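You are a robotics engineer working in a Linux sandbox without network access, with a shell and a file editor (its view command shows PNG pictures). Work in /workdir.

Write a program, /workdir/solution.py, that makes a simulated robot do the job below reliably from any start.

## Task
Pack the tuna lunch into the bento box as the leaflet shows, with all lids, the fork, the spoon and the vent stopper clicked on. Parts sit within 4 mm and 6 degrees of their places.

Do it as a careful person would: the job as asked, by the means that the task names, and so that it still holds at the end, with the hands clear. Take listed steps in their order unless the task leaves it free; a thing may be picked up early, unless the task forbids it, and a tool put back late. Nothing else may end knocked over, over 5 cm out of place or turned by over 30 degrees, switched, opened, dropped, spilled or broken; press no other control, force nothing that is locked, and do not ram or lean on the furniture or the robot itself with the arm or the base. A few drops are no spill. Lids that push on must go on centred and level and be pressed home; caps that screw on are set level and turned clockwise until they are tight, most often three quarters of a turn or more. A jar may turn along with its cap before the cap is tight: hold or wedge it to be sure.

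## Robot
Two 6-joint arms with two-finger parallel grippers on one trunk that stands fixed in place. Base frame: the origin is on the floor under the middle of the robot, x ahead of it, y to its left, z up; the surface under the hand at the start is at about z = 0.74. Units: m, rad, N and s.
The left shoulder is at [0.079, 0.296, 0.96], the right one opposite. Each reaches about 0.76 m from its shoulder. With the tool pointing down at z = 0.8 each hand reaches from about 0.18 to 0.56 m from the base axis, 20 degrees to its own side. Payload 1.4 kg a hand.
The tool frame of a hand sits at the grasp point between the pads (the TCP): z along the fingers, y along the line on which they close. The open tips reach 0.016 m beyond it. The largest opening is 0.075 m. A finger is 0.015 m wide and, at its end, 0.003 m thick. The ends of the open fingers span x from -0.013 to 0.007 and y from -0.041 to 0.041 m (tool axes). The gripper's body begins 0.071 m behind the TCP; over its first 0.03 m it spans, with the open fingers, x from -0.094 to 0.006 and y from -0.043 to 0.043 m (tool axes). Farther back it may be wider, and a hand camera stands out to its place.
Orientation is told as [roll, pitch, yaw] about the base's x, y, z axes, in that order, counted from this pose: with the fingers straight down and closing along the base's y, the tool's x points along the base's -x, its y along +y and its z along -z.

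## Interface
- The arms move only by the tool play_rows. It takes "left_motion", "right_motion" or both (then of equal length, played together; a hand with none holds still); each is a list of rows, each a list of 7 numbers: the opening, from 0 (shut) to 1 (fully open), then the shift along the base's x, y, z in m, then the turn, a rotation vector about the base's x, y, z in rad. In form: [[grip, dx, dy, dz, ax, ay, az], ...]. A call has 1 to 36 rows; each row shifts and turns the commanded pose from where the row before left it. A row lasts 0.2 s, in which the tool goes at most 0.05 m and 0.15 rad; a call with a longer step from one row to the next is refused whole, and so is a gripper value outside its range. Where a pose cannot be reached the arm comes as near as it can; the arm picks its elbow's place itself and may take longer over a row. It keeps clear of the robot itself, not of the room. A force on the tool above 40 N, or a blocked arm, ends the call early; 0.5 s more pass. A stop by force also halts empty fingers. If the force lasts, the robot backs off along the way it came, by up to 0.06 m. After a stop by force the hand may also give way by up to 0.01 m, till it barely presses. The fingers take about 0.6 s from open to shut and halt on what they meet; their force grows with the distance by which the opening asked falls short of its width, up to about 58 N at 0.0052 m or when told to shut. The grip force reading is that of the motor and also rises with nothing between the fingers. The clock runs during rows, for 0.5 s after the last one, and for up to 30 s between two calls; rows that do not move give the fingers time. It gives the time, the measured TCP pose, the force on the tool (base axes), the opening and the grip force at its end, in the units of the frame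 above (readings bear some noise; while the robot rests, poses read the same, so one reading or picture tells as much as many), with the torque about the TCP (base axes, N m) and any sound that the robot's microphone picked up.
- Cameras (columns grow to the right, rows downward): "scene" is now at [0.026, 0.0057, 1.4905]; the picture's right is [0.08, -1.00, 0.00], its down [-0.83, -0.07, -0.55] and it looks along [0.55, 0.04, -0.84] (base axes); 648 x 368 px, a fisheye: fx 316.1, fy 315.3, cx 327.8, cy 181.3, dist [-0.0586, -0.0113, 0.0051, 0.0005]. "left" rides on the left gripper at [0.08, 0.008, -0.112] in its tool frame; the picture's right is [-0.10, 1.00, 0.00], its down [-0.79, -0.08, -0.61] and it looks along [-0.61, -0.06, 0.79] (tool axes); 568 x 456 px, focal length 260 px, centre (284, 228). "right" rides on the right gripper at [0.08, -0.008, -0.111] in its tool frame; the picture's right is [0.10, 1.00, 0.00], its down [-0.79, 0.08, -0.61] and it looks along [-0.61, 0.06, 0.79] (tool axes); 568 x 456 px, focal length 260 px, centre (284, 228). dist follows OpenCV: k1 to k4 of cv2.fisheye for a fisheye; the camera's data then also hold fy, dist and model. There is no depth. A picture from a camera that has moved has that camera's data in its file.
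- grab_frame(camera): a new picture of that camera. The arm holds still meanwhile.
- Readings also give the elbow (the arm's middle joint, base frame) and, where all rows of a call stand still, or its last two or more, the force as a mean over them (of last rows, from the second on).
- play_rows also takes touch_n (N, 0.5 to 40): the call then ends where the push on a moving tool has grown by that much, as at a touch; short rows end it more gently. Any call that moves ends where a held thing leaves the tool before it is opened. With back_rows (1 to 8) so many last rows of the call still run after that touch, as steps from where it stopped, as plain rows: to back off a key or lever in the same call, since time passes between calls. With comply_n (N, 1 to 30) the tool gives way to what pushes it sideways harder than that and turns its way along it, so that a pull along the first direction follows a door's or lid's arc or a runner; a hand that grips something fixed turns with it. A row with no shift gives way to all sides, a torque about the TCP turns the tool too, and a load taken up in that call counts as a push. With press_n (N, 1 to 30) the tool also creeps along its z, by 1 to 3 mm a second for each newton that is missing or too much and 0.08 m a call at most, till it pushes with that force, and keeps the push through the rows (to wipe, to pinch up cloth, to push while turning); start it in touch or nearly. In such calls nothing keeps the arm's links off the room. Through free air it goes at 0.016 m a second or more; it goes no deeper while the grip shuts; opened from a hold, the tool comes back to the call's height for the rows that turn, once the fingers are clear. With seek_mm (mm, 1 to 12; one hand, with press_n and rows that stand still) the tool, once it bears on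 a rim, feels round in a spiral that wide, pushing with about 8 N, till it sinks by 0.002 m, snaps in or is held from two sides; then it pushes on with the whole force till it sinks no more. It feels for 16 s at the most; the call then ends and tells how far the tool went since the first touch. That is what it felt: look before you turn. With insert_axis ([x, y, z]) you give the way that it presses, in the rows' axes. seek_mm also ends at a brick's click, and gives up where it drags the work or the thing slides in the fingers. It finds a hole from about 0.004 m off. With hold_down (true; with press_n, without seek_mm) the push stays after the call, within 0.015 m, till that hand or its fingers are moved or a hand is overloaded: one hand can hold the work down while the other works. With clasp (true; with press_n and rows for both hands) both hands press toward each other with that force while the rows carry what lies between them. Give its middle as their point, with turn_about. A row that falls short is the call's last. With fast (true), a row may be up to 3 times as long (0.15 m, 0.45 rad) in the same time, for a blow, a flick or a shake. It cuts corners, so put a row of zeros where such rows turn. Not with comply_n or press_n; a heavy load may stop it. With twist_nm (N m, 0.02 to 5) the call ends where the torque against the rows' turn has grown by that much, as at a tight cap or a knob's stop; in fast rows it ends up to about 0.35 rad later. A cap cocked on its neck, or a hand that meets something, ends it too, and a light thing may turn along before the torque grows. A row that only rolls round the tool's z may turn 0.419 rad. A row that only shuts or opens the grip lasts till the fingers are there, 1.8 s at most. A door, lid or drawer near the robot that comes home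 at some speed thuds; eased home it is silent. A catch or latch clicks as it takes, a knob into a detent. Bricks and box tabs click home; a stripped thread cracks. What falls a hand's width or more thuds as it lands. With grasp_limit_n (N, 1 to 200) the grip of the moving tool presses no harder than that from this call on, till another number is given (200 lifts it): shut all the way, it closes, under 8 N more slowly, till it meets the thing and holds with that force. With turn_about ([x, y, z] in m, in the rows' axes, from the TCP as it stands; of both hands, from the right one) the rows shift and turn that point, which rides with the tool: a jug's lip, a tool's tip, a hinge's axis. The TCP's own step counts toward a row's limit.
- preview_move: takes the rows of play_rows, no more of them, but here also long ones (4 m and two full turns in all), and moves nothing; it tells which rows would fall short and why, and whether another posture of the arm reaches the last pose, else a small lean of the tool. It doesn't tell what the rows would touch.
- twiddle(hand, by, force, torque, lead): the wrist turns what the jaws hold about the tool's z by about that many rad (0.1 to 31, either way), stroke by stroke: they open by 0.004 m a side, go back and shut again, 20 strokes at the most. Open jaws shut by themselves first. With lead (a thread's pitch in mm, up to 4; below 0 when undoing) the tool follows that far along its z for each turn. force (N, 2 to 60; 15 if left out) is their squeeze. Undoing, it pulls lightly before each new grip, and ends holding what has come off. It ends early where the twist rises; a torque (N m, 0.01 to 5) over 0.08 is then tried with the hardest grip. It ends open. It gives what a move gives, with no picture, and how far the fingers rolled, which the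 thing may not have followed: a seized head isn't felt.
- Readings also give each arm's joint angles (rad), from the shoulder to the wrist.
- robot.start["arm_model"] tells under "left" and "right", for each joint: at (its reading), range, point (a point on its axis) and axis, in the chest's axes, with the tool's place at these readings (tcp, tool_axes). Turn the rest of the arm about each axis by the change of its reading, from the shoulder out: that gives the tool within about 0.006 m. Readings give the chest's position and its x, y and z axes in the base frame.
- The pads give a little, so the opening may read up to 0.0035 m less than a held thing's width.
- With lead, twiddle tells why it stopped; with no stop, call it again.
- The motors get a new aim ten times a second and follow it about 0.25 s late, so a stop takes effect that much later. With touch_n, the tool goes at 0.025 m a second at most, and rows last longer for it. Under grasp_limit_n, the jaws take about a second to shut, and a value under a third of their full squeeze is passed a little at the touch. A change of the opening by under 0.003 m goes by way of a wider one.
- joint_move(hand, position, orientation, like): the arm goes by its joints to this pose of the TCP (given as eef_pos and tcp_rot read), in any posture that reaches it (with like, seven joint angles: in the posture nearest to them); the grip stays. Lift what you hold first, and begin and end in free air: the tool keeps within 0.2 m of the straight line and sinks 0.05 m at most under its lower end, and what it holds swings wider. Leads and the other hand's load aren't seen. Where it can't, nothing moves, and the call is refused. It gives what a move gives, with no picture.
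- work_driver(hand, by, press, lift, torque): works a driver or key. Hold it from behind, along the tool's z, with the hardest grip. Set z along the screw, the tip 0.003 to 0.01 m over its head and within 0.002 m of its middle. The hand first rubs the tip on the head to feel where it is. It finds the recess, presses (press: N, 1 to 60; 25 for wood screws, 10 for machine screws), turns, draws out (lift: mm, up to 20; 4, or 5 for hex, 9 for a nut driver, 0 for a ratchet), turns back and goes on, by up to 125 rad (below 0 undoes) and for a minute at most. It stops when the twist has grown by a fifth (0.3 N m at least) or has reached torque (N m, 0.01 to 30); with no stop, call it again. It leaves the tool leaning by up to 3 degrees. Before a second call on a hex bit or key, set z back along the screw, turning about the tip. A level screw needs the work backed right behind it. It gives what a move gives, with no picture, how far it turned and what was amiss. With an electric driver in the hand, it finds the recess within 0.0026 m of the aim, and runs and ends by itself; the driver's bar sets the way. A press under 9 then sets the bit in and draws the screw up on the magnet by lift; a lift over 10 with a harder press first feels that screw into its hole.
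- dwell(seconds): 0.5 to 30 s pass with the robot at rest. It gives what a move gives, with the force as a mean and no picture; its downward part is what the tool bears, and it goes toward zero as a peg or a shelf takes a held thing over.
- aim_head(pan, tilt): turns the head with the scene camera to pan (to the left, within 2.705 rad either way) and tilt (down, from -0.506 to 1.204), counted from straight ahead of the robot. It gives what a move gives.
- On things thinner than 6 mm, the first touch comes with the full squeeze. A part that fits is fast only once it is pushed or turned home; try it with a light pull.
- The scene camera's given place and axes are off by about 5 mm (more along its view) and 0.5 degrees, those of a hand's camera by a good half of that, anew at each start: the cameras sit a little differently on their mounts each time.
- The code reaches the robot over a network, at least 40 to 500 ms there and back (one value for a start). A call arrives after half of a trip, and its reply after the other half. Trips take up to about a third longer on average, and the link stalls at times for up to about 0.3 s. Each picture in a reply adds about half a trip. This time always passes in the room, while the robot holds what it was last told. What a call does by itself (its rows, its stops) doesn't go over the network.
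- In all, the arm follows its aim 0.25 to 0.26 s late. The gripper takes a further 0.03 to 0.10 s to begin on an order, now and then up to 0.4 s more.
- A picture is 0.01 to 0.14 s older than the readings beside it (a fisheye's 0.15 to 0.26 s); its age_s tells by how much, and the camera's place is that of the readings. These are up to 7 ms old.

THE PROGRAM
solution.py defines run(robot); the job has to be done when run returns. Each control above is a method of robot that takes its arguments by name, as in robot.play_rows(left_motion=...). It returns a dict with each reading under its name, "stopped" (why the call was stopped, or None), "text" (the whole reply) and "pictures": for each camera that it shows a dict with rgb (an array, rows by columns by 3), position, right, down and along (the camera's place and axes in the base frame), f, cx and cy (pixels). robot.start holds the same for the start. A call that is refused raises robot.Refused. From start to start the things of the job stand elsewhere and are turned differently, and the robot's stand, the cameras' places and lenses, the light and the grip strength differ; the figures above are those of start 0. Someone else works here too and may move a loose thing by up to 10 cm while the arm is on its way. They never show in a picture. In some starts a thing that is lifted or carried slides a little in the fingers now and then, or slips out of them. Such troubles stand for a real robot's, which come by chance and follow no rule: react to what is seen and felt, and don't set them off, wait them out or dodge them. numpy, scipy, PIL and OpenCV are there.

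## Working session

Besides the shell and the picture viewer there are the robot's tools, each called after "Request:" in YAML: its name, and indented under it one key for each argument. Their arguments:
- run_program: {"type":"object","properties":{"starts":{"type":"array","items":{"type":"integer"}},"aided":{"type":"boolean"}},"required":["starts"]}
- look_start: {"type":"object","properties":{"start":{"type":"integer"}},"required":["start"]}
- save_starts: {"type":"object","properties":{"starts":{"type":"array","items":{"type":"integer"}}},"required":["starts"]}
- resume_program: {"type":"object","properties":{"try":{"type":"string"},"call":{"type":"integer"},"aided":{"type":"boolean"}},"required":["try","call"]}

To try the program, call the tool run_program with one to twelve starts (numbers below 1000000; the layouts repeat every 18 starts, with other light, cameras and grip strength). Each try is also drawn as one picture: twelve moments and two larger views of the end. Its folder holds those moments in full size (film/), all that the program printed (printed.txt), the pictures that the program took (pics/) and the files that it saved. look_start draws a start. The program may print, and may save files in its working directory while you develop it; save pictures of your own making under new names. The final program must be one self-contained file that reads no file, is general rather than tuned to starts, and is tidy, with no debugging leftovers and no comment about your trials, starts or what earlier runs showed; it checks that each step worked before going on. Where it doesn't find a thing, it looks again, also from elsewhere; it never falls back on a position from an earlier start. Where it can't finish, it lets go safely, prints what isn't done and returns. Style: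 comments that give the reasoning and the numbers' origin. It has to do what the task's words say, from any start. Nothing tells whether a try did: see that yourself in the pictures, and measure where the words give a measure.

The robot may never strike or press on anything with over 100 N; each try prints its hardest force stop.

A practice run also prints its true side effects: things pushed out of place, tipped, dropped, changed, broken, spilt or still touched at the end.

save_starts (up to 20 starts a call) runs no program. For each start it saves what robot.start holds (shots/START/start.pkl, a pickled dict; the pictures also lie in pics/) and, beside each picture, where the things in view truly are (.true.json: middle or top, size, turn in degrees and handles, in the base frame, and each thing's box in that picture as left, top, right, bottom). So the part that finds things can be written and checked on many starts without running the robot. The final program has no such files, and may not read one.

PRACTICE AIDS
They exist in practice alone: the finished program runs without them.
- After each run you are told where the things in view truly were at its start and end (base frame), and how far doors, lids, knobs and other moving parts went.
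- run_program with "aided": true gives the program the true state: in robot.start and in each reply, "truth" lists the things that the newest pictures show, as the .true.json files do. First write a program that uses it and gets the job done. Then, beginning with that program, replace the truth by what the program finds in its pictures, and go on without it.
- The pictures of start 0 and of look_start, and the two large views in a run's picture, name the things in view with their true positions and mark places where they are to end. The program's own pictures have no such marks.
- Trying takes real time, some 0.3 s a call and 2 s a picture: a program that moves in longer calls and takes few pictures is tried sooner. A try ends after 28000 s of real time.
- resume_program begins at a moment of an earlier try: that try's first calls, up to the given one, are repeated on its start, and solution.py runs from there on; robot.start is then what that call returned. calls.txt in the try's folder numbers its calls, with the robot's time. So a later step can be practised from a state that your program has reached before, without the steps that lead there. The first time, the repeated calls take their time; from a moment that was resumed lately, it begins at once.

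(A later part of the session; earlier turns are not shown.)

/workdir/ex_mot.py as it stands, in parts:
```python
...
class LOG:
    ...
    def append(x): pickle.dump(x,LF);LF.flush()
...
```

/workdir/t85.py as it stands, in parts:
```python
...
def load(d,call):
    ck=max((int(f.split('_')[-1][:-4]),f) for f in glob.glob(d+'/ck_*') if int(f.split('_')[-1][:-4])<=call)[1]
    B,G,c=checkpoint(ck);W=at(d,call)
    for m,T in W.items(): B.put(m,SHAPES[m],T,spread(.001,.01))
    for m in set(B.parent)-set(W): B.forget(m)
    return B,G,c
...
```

View /tmp/in_a.png

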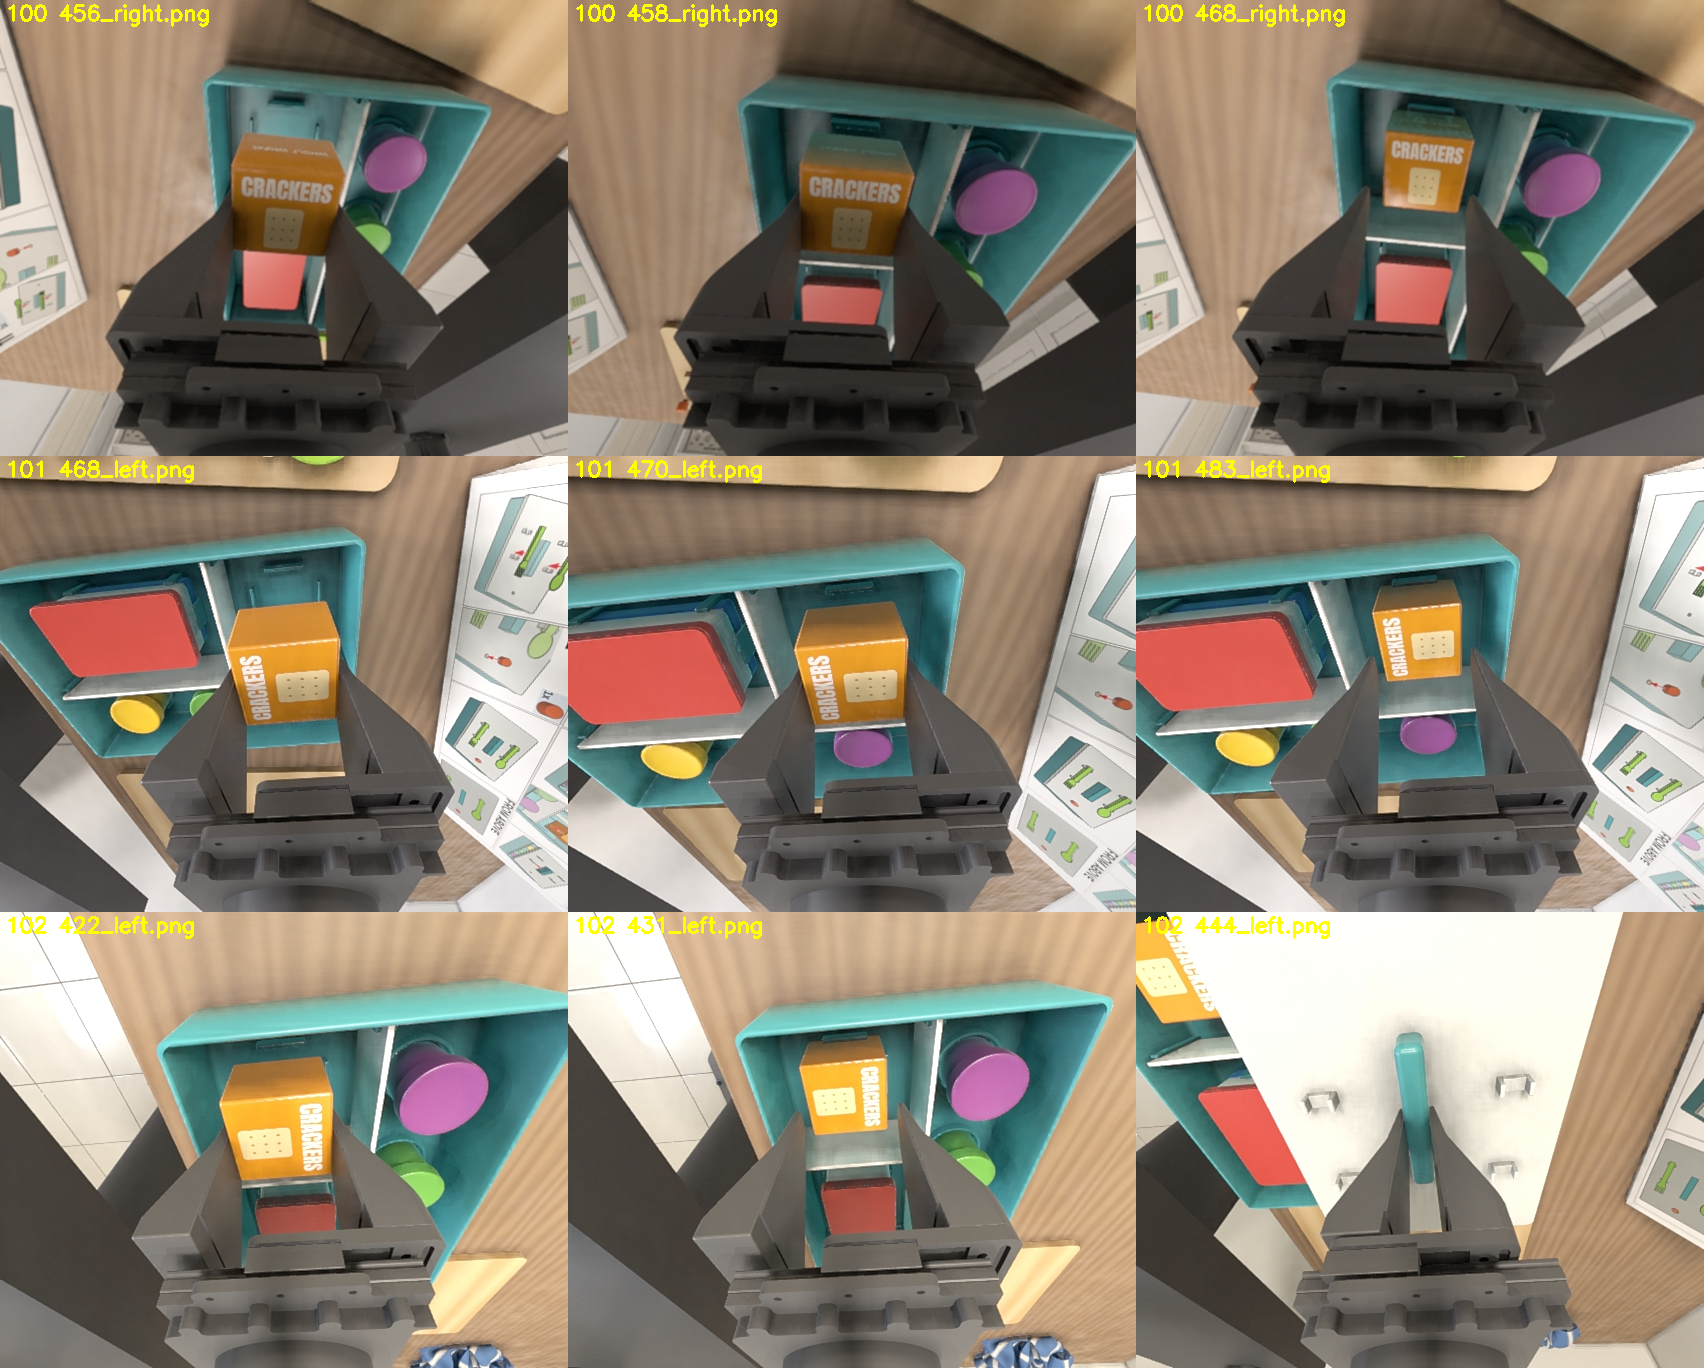

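View /tmp/in_b.png

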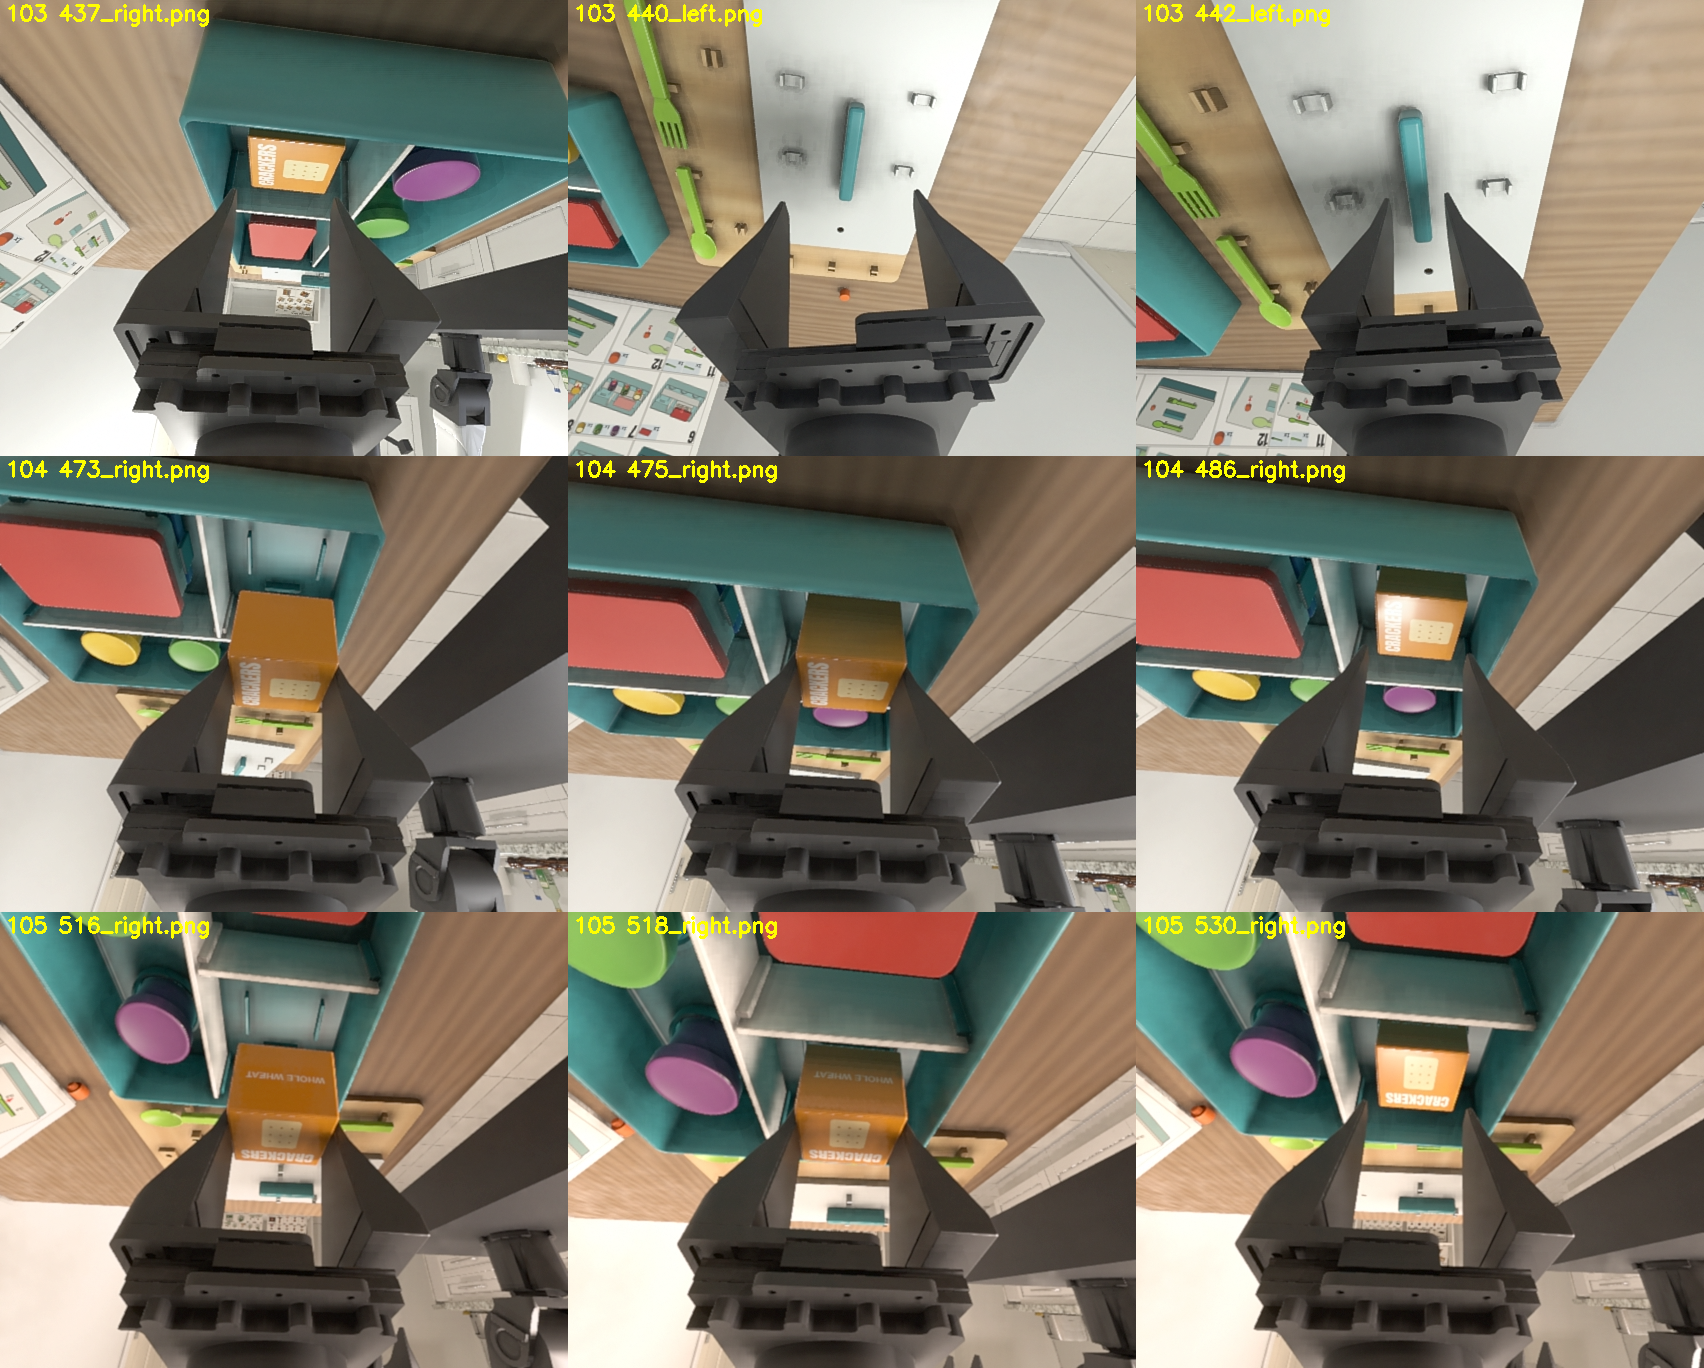

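View /tmp/in_c.png

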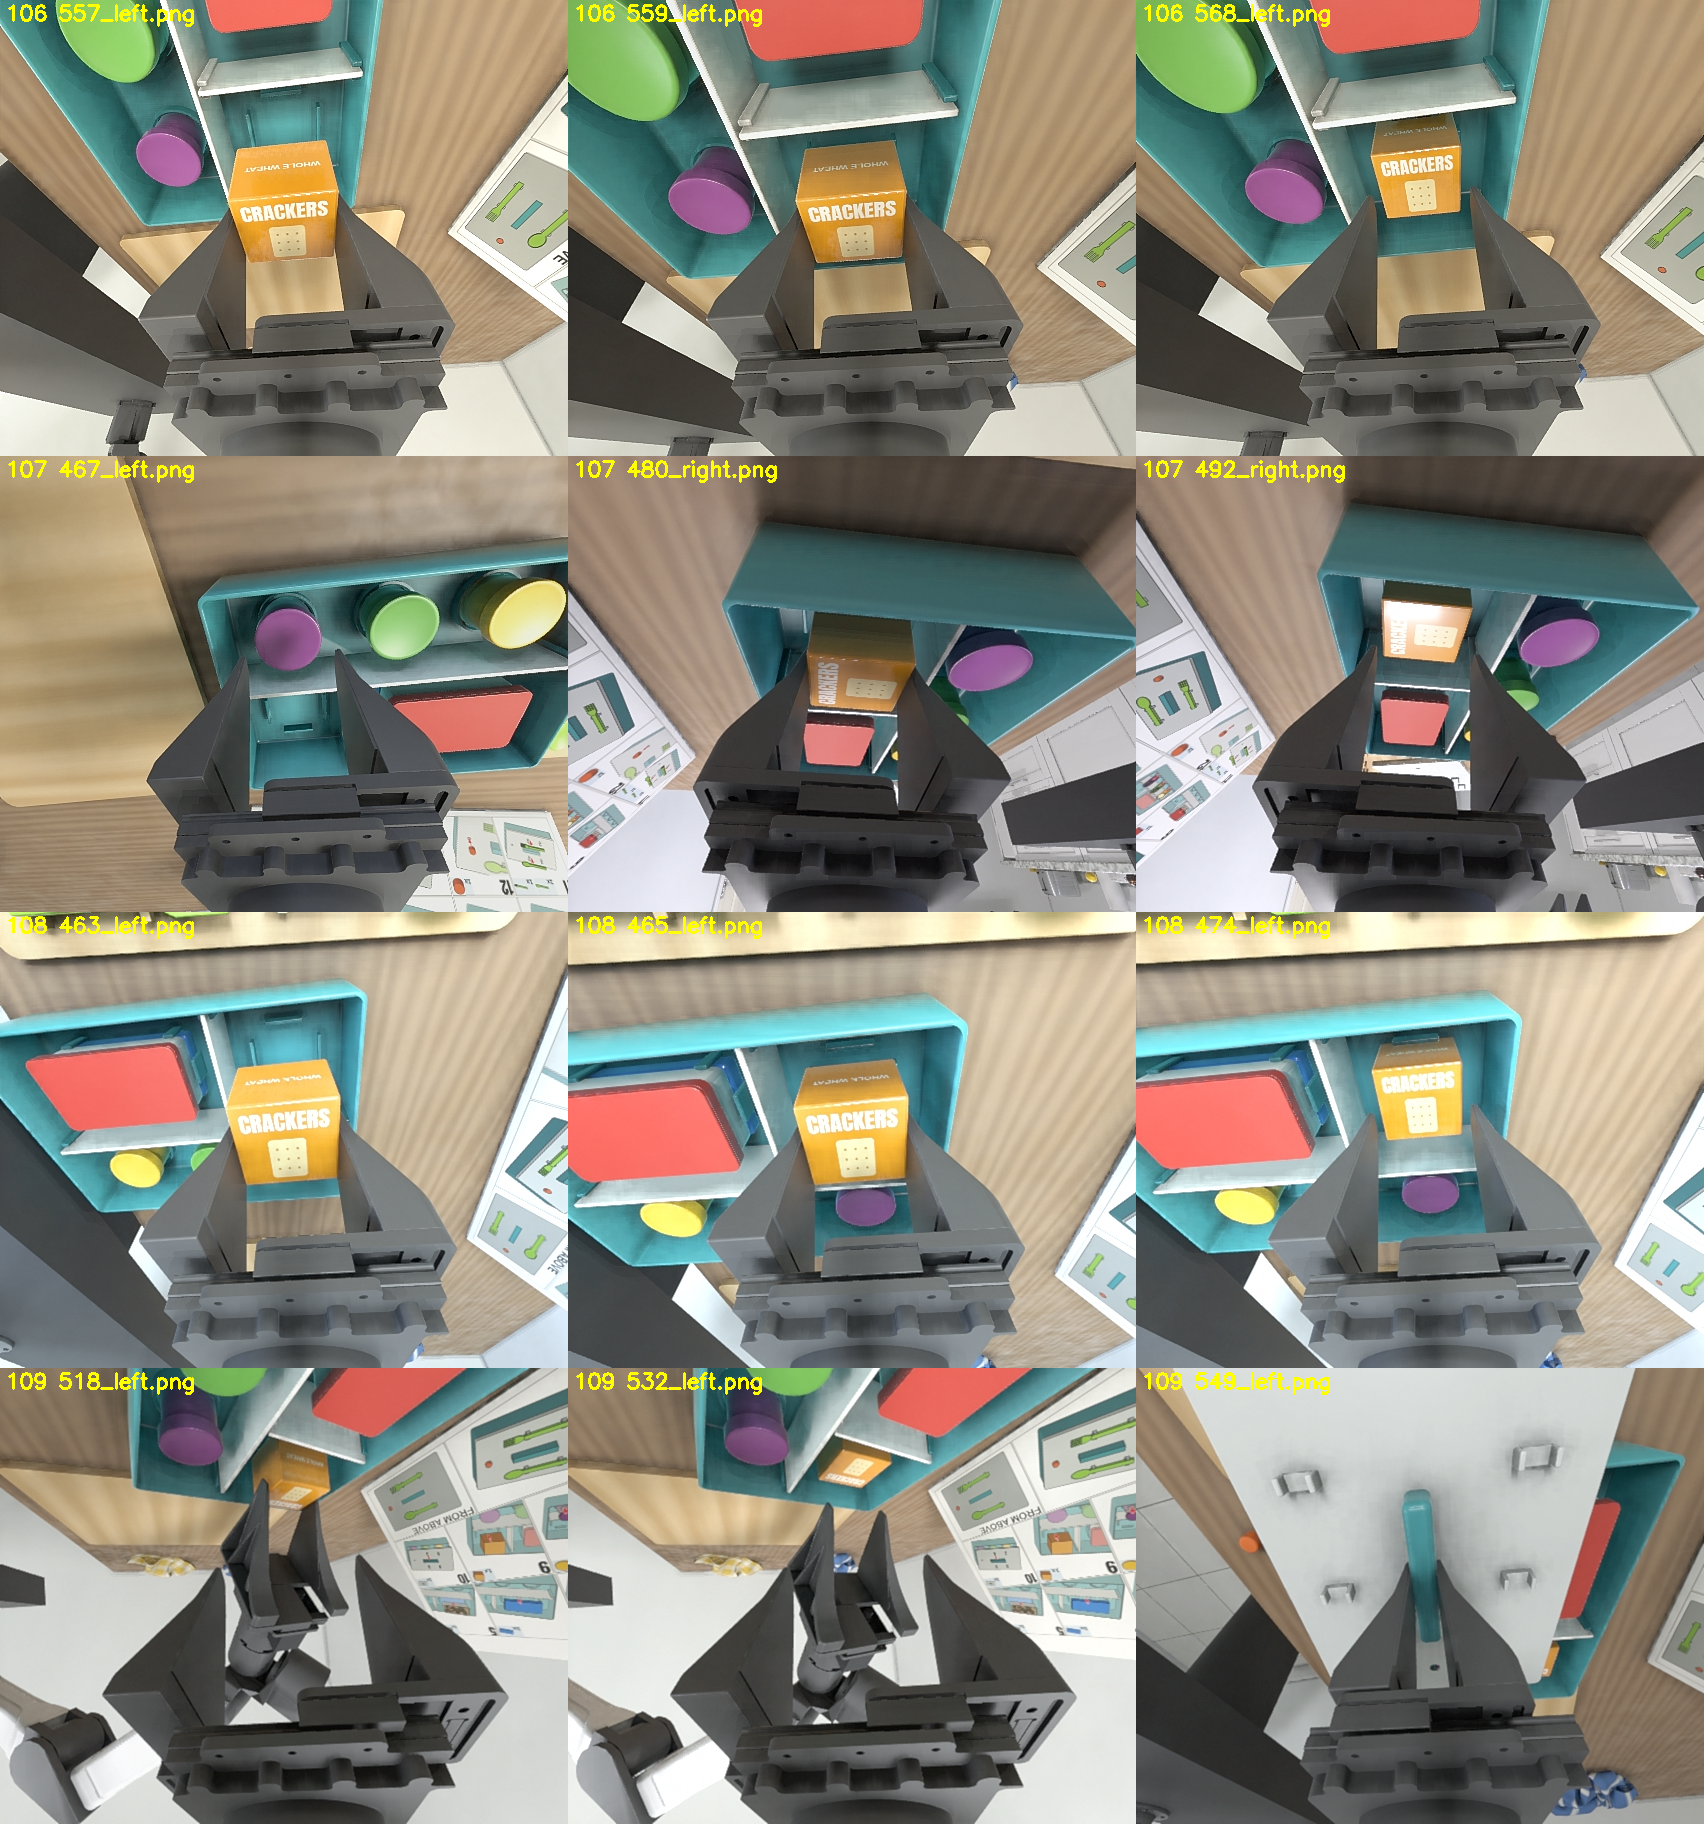

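```bash
cd /workdir; grep -n -i "cracker" solution.py; grep -n "^SEATS" -B22 -A32 solution.py; ls; ls start0 start0/pics
```

```text
310:    "crackers": Shape(Solid(ORANGE, oblong(25, 25), 0, 43.8, 1)),
339:         "crackers": seat("box", 78, 37, 4, 4, 9),
1124:         "crackers": Hold(50, (0,), (22, 30), 20),
1129:STUBBY = (*POTS, "crackers", "stopper")  # these can lie on their sides
1702:SEARCH_ORDER = ["box", "lid", "ice pack", "tub lid", "crackers", *[p + " lid" for p in POTS], *POTS,
1987:                share = print_share(view, kind, fit.T) if kind in ("ice pack", "crackers") else None
310-    "crackers": Shape(Solid(ORANGE, oblong(25, 25), 0, 43.8, 1)),
311-    "lid": lid_shape(),
312-    "spoon": cutlery_shape(Solid(LIME, oval(23.4, 15, at=(41.4, 0)), 6.4, 6.7)),
313-    "fork": cutlery_shape(Solid(LIME, [(20, -5.8), (32, -11), (40, -11), (40, 11), (32, 11), (20, 5.8)], 5.1, 5.5),
314-                          *[Solid(LIME, oblong(12.2, 1.55, at=(52.2, y)), 5.1, 5.5) for y in (-9.4, -3.1, 3.1, 9.4)]),
315-    "stopper": Shape(Solid(RUST, oval(7.8), 5, 16.5, 0.3, step=1.5), Solid(RUST, oval(4, sides=16), 0, 5, step=1.5)),
316-}
317-POTS = {"mayonnaise pot": YELLOW, "celery pot": GREEN, "onion pot": PURPLE}
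318-for pot, pot_colour in POTS.items():
319-    SHAPES[pot] = Shape(Solid(pot_colour, oval(19.7), 0, 39.5, 0, oval(18.6), 34, filled=True, foot_bevel=0.7))
320-    SHAPES[pot + " lid"] = cap_shape(pot_colour, oval(22.75), oval(20.5), 9.8)
321-
322-# Where each part goes, in the leaflet's order: on which part and at what pose (mm); how many equal
323-# ways round it fits; how high above its seat it first meets its guides; whether it clicks.
324-Seat = collections.namedtuple("Seat", "base pose turns entry clicks")
325-ROUND = 24  # round things are tried every 15 degrees
326-
327-
328-def seat(base, x, y, z, turns, entry, clicks=False, yaw=0.0):
329-    return Seat(base, flat(x * MM, y * MM, z * MM, yaw), turns, entry * MM, clicks)
330-
331-
332:SEATS = {"long divider": seat("box", 0, -12, 4, 1, 46.5),
333-         "short divider": seat("box", 30, 37.3, 4, 2, 46.5, yaw=np.pi / 2),
334-         "ice pack": seat("box", -48, 37, 4, 2, 21.5),
335-         "tub": seat("box", -48, 37, 20, 2, 6),
336-         "tub lid": seat("tub", 0, 0, 24.8, 2, 7, True),
337-         **{pot: seat("box", x, -49, 4, ROUND, 9) for pot, x in zip(POTS, (-78, 0, 78))},
338-         **{pot + " lid": seat(pot, 0, 0, 32.8, ROUND, 7, True) for pot in POTS},
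339-         "crackers": seat("box", 78, 37, 4, 4, 9),
340-         "lid": seat("box", 0, 0, 54.5, 1, 7.5, True),
341-         "spoon": seat("lid", 0, 55, 15, 1, 7.5, True),
342-         "fork": seat("lid", 0, -55, 15, 1, 7.5, True),
343-         "stopper": seat("lid", 100, 0, 6, ROUND, 5, True)}
344-DIVIDERS, CUTLERY = ("long divider", "short divider"), ("spoon", "fork")
345-
346-
347-def turns_of(name):
348-    return SEATS[name].turns if name in SEATS else 1
349-
350-
351-def stance(name, tilt=0.0, toward=0.0):
352-    """A part turned about its axis and then tipped over, with its middle over the origin and its lowest point at zero."""
353-    R = turn([0, tilt, 0]) @ turn([0, 0, toward])
354-    middle = R @ (SHAPES[name].middle * [0, 0, 1])
355-    return pose(R, (-middle[0], -middle[1], -(SHAPES[name].corners @ R[2]).min()))
356-
357-
358-def flipped(name, T, axis):
359-    """A part's pose after half a turn about one of its own axes."""
360-    return T @ twist(np.r_[0, 0, 0, np.pi * np.eye(3)[axis]], SHAPES[name].middle)
361-
362-# ---------------------------------------------------------------- arm kinematics
363-
364-class Kinematics:
all6.pkl
box1.pkl
box2.pkl
box3.pkl
build.py
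cams0.pkl
dev.py
devtail.py
e1.py
e10.py
e11.py
e12.py
e13.py
e14.py
e2.py
e3.py
e4.py
e5.py
e6.py
e7.py
e8.py
e9.py
ed1.py
ex_kin.py
ex_lib.py
ex_mot.py
ex_vis.py
exk.py
geo.py
inside.py
kin.pkl
kin2.pkl
kin3.pkl
kin4.pkl
ld.py
lens.pkl
lg.py
looks.py
mont.py
moves.py
mv.npy
o.txt
o1.txt
o2.txt
old
orth.py
ortho.py
par.pkl
pics
pics.py
runs
scenes.pkl
shots
sm.py
solution.py
src
src_012
src_013
src_014
src_014pre
src_019
src_020
start0
sweep.pkl
t33.py
t34.py
t40.py
t41.py
t42.py
t43.py
t44.py
t50.py
t51.py
t52.py
t53.py
t54.py
t60.py
t61.py
t62.py
t63.py
t64.py
t65.py
t66.py
t70.py
t71.py
t72.py
t73.py
t74.py
t75.py
t76.py
t77.py
t78.py
t80.py
t81.py
t82.py
t83.py
t84.py
t85.py
t86.py
t87.py
t88.py
t89.py
t90.py
t91.py
tr.sh
truths.py
v
start0:
pics

start0/pics:
000_left.json
000_left.png
000_right.json
000_right.png
000_scene.json
000_scene.png
```

```bash
cd /workdir; ls v | grep -i -E "leaf|lf" | head -20; ls pics | head; python - <<'EOF'
import json,glob
for f in sorted(glob.glob('shots/*/pics/000_scene.true.json'))[:18]:
    d=json.load(open(f))
    for t in (d if isinstance(d,list) else d.get('things',d)):
        if 'crack' in str(t).lower(): print(f,t)
EOF
```

```text
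shots/0/pics/000_scene.true.json {'name': 'cracker pack', 'centre': [0.543, -0.238, 0.768], 'size': [0.05, 0.05, 0.044], 'yaw': -46.0, 'tilt': 12, 'foot_top_z': [0.74, 0.797], 'box': [414, 158, 439, 185]}
shots/1/pics/000_scene.true.json {'name': 'cracker pack', 'centre': [0.341, -0.333, 0.767], 'size': [0.05, 0.05, 0.044], 'yaw': 8.0, 'tilt': 15, 'foot_top_z': [0.74, 0.795], 'box': [383, 114, 412, 143]}
shots/10/pics/000_scene.true.json {'name': 'cracker pack', 'centre': [0.311, -0.43, 0.767], 'size': [0.05, 0.05, 0.044], 'yaw': 5.0, 'tilt': 14, 'foot_top_z': [0.74, 0.794], 'box': [508, 265, 535, 294]}
shots/11/pics/000_scene.true.json {'name': 'cracker pack', 'centre': [0.638, -0.184, 0.762], 'size': [0.05, 0.05, 0.044], 'yaw': 113.0, 'tilt': 0, 'foot_top_z': [0.74, 0.784], 'box': [355, 85, 380, 112]}
shots/12/pics/000_scene.true.json {'name': 'cracker pack', 'centre': [0.245, -0.282, 0.767], 'size': [0.05, 0.05, 0.044], 'yaw': -166.0, 'tilt': 14, 'foot_top_z': [0.74, 0.795], 'box': [449, 214, 478, 240]}
shots/13/pics/000_scene.true.json {'name': 'cracker pack', 'centre': [0.547, -0.431, 0.768], 'size': [0.05, 0.05, 0.044], 'yaw': -169.0, 'tilt': 16, 'foot_top_z': [0.74, 0.796], 'box': [414, 189, 424, 206]}
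shots/14/pics/000_scene.true.json {'name': 'cracker pack', 'centre': [0.586, -0.204, 0.762], 'size': [0.05, 0.05, 0.044], 'yaw': 163.0, 'tilt': 0, 'foot_top_z': [0.74, 0.784], 'box': [339, 68, 348, 89]}
shots/15/pics/000_scene.true.json {'name': 'cracker pack', 'centre': [0.302, -0.428, 0.768], 'size': [0.05, 0.05, 0.044], 'yaw': -161.0, 'tilt': 17, 'foot_top_z': [0.74, 0.796], 'box': [472, 165, 499, 190]}
shots/16/pics/000_scene.true.json {'name': 'cracker pack', 'centre': [0.247, -0.01, 0.772], 'size': [0.05, 0.05, 0.044], 'yaw': 0.0, 'tilt': 0, 'foot_top_z': [0.75, 0.794], 'box': [293, 181, 318, 211]}
shots/17/pics/000_scene.true.json {'name': 'cracker pack', 'centre': [0.458, -0.336, 0.762], 'size': [0.05, 0.05, 0.044], 'yaw': 173.0, 'tilt': 0, 'foot_top_z': [0.74, 0.784], 'box': [484, 241, 509, 269]}
shots/2/pics/000_scene.true.json {'name': 'cracker pack', 'centre': [0.551, -0.367, 0.769], 'size': [0.05, 0.05, 0.044], 'yaw': 67.0, 'tilt': 16, 'foot_top_z': [0.739, 0.799], 'box': [523, 159, 540, 185]}
shots/3/pics/000_scene.true.json {'name': 'cracker pack', 'centre': [0.555, -0.365, 0.772], 'size': [0.05, 0.05, 0.044], 'yaw': -54.0, 'tilt': 0, 'foot_top_z': [0.75, 0.794]}
shots/4/pics/000_scene.true.json {'name': 'cracker pack', 'centre': [0.453, -0.434, 0.767], 'size': [0.05, 0.05, 0.044], 'yaw': 78.0, 'tilt': 13, 'foot_top_z': [0.74, 0.794], 'box': [503, 167, 519, 181]}
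shots/5/pics/000_scene.true.json {'name': 'cracker pack', 'centre': [0.249, -0.086, 0.772], 'size': [0.05, 0.05, 0.044], 'yaw': -176.0, 'tilt': 0, 'foot_top_z': [0.75, 0.794], 'box': [379, 195, 405, 223]}
shots/6/pics/000_scene.true.json {'name': 'cracker pack', 'centre': [0.369, -0.144, 0.772], 'size': [0.05, 0.05, 0.044], 'yaw': 77.0, 'tilt': 0, 'foot_top_z': [0.75, 0.794], 'box': [406, 150, 433, 180]}
shots/7/pics/000_scene.true.json {'name': 'cracker pack', 'centre': [0.584, -0.275, 0.762], 'size': [0.05, 0.05, 0.044], 'yaw': 75.0, 'tilt': 0, 'foot_top_z': [0.74, 0.784]}
shots/8/pics/000_scene.true.json {'name': 'cracker pack', 'centre': [0.613, -0.24, 0.762], 'size': [0.05, 0.05, 0.044], 'yaw': 142.0, 'tilt': 0, 'foot_top_z': [0.74, 0.784], 'box': [475, 222, 501, 249]}
shots/9/pics/000_scene.true.json {'name': 'cracker pack', 'centre': [0.651, -0.28, 0.767], 'size': [0.05, 0.05, 0.044], 'yaw': -179.0, 'tilt': 13, 'foot_top_z': [0.74, 0.794]}
```

```bash
cd /workdir; ls v | head -80 | tr '\n' ' '; python - <<'EOF'
import cv2, numpy as np
a=cv2.imread('runs/022_start109/pics/532_left.png')[90:260,350:568]
b=cv2.imread('runs/022_start109/pics/518_left.png')[90:260,350:568]
im=np.vstack([cv2.resize(cv2.rotate(x,cv2.ROTATE_180),None,fx=4.5,fy=4.5,interpolation=cv2.INTER_CUBIC) for x in (a,b)])
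cv2.imwrite('/tmp/lf.png',im)
EOF
```

```text
a.png b.png c.png p1.txt p2.txt scenes0.png scenes1.png scenes2.png 
```

View /tmp/lf.png

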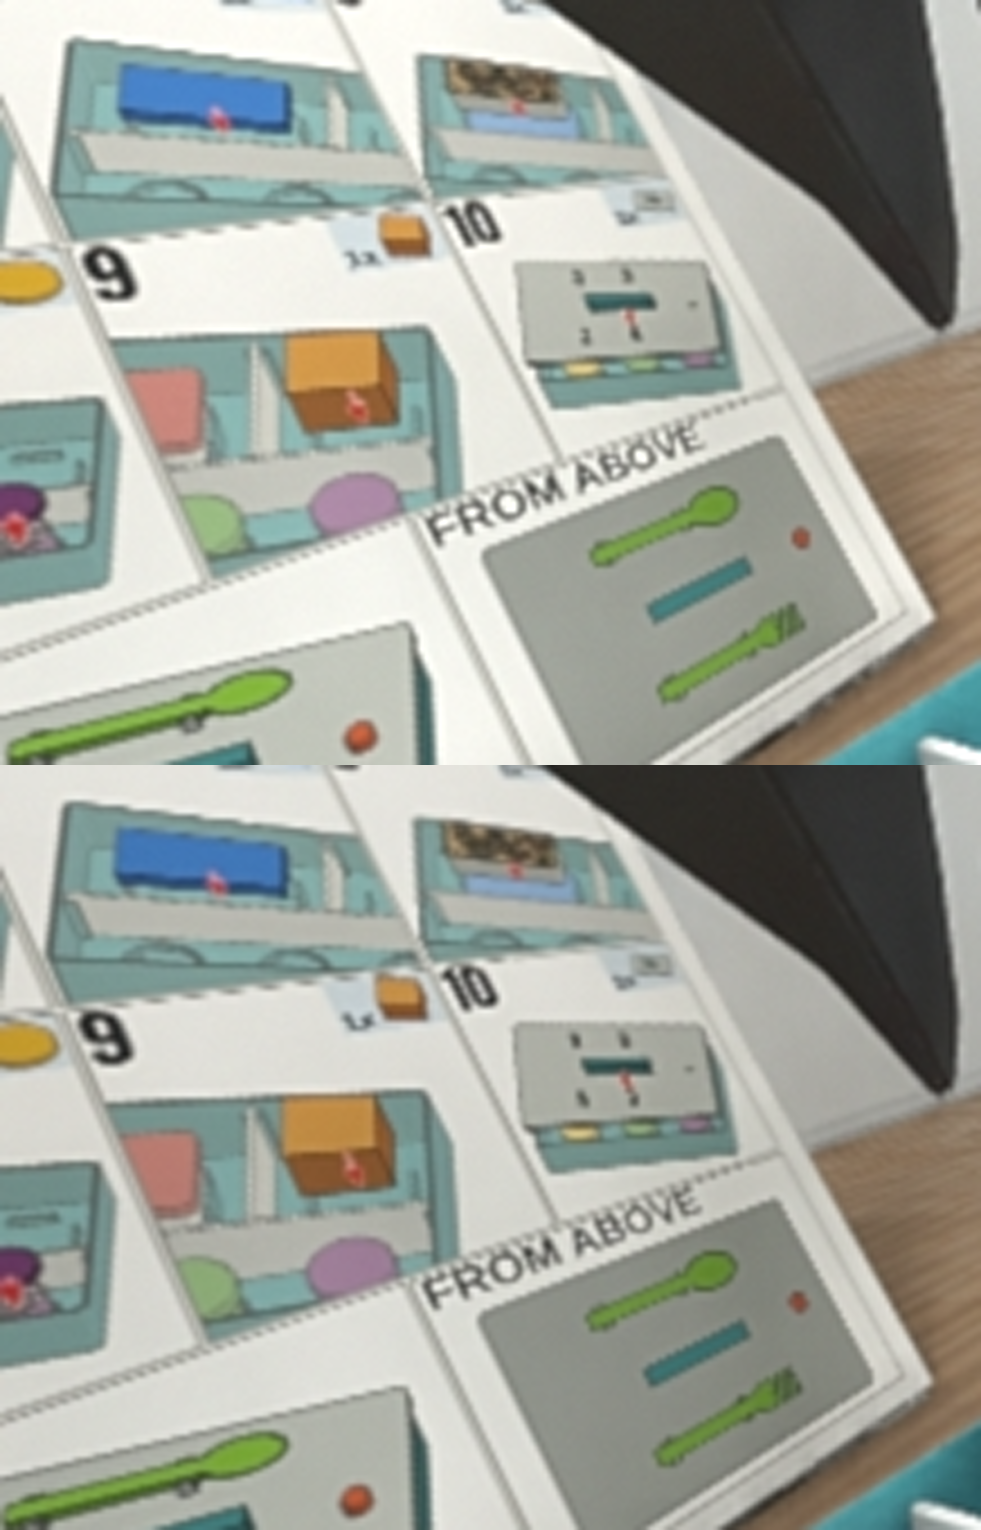

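```bash
cd /workdir; cat > ends.py <<'EOF'
import sys, glob, cv2, numpy as np
run, starts, out = sys.argv[1], sys.argv[2].split(','), sys.argv[3]
t=[]
for s in starts:
    f=sorted(glob.glob(f'runs/{run}_start{s}/film/*.png'))[-1]
    im=cv2.imread(f); im=cv2.resize(im,(648,368))
    cv2.putText(im,s,(5,25),cv2.FONT_HERSHEY_SIMPLEX,0.9,(0,255,255),2); t.append(im)
while len(t)%3: t.append(0*t[0])
cv2.imwrite(out,np.vstack([np.hstack(t[i:i+3]) for i in range(0,len(t),3)]))
EOF
python ends.py 022 100,101,102,103,104,105,106,107,108,109 /tmp/ends.png
```

```text
(no output)
```

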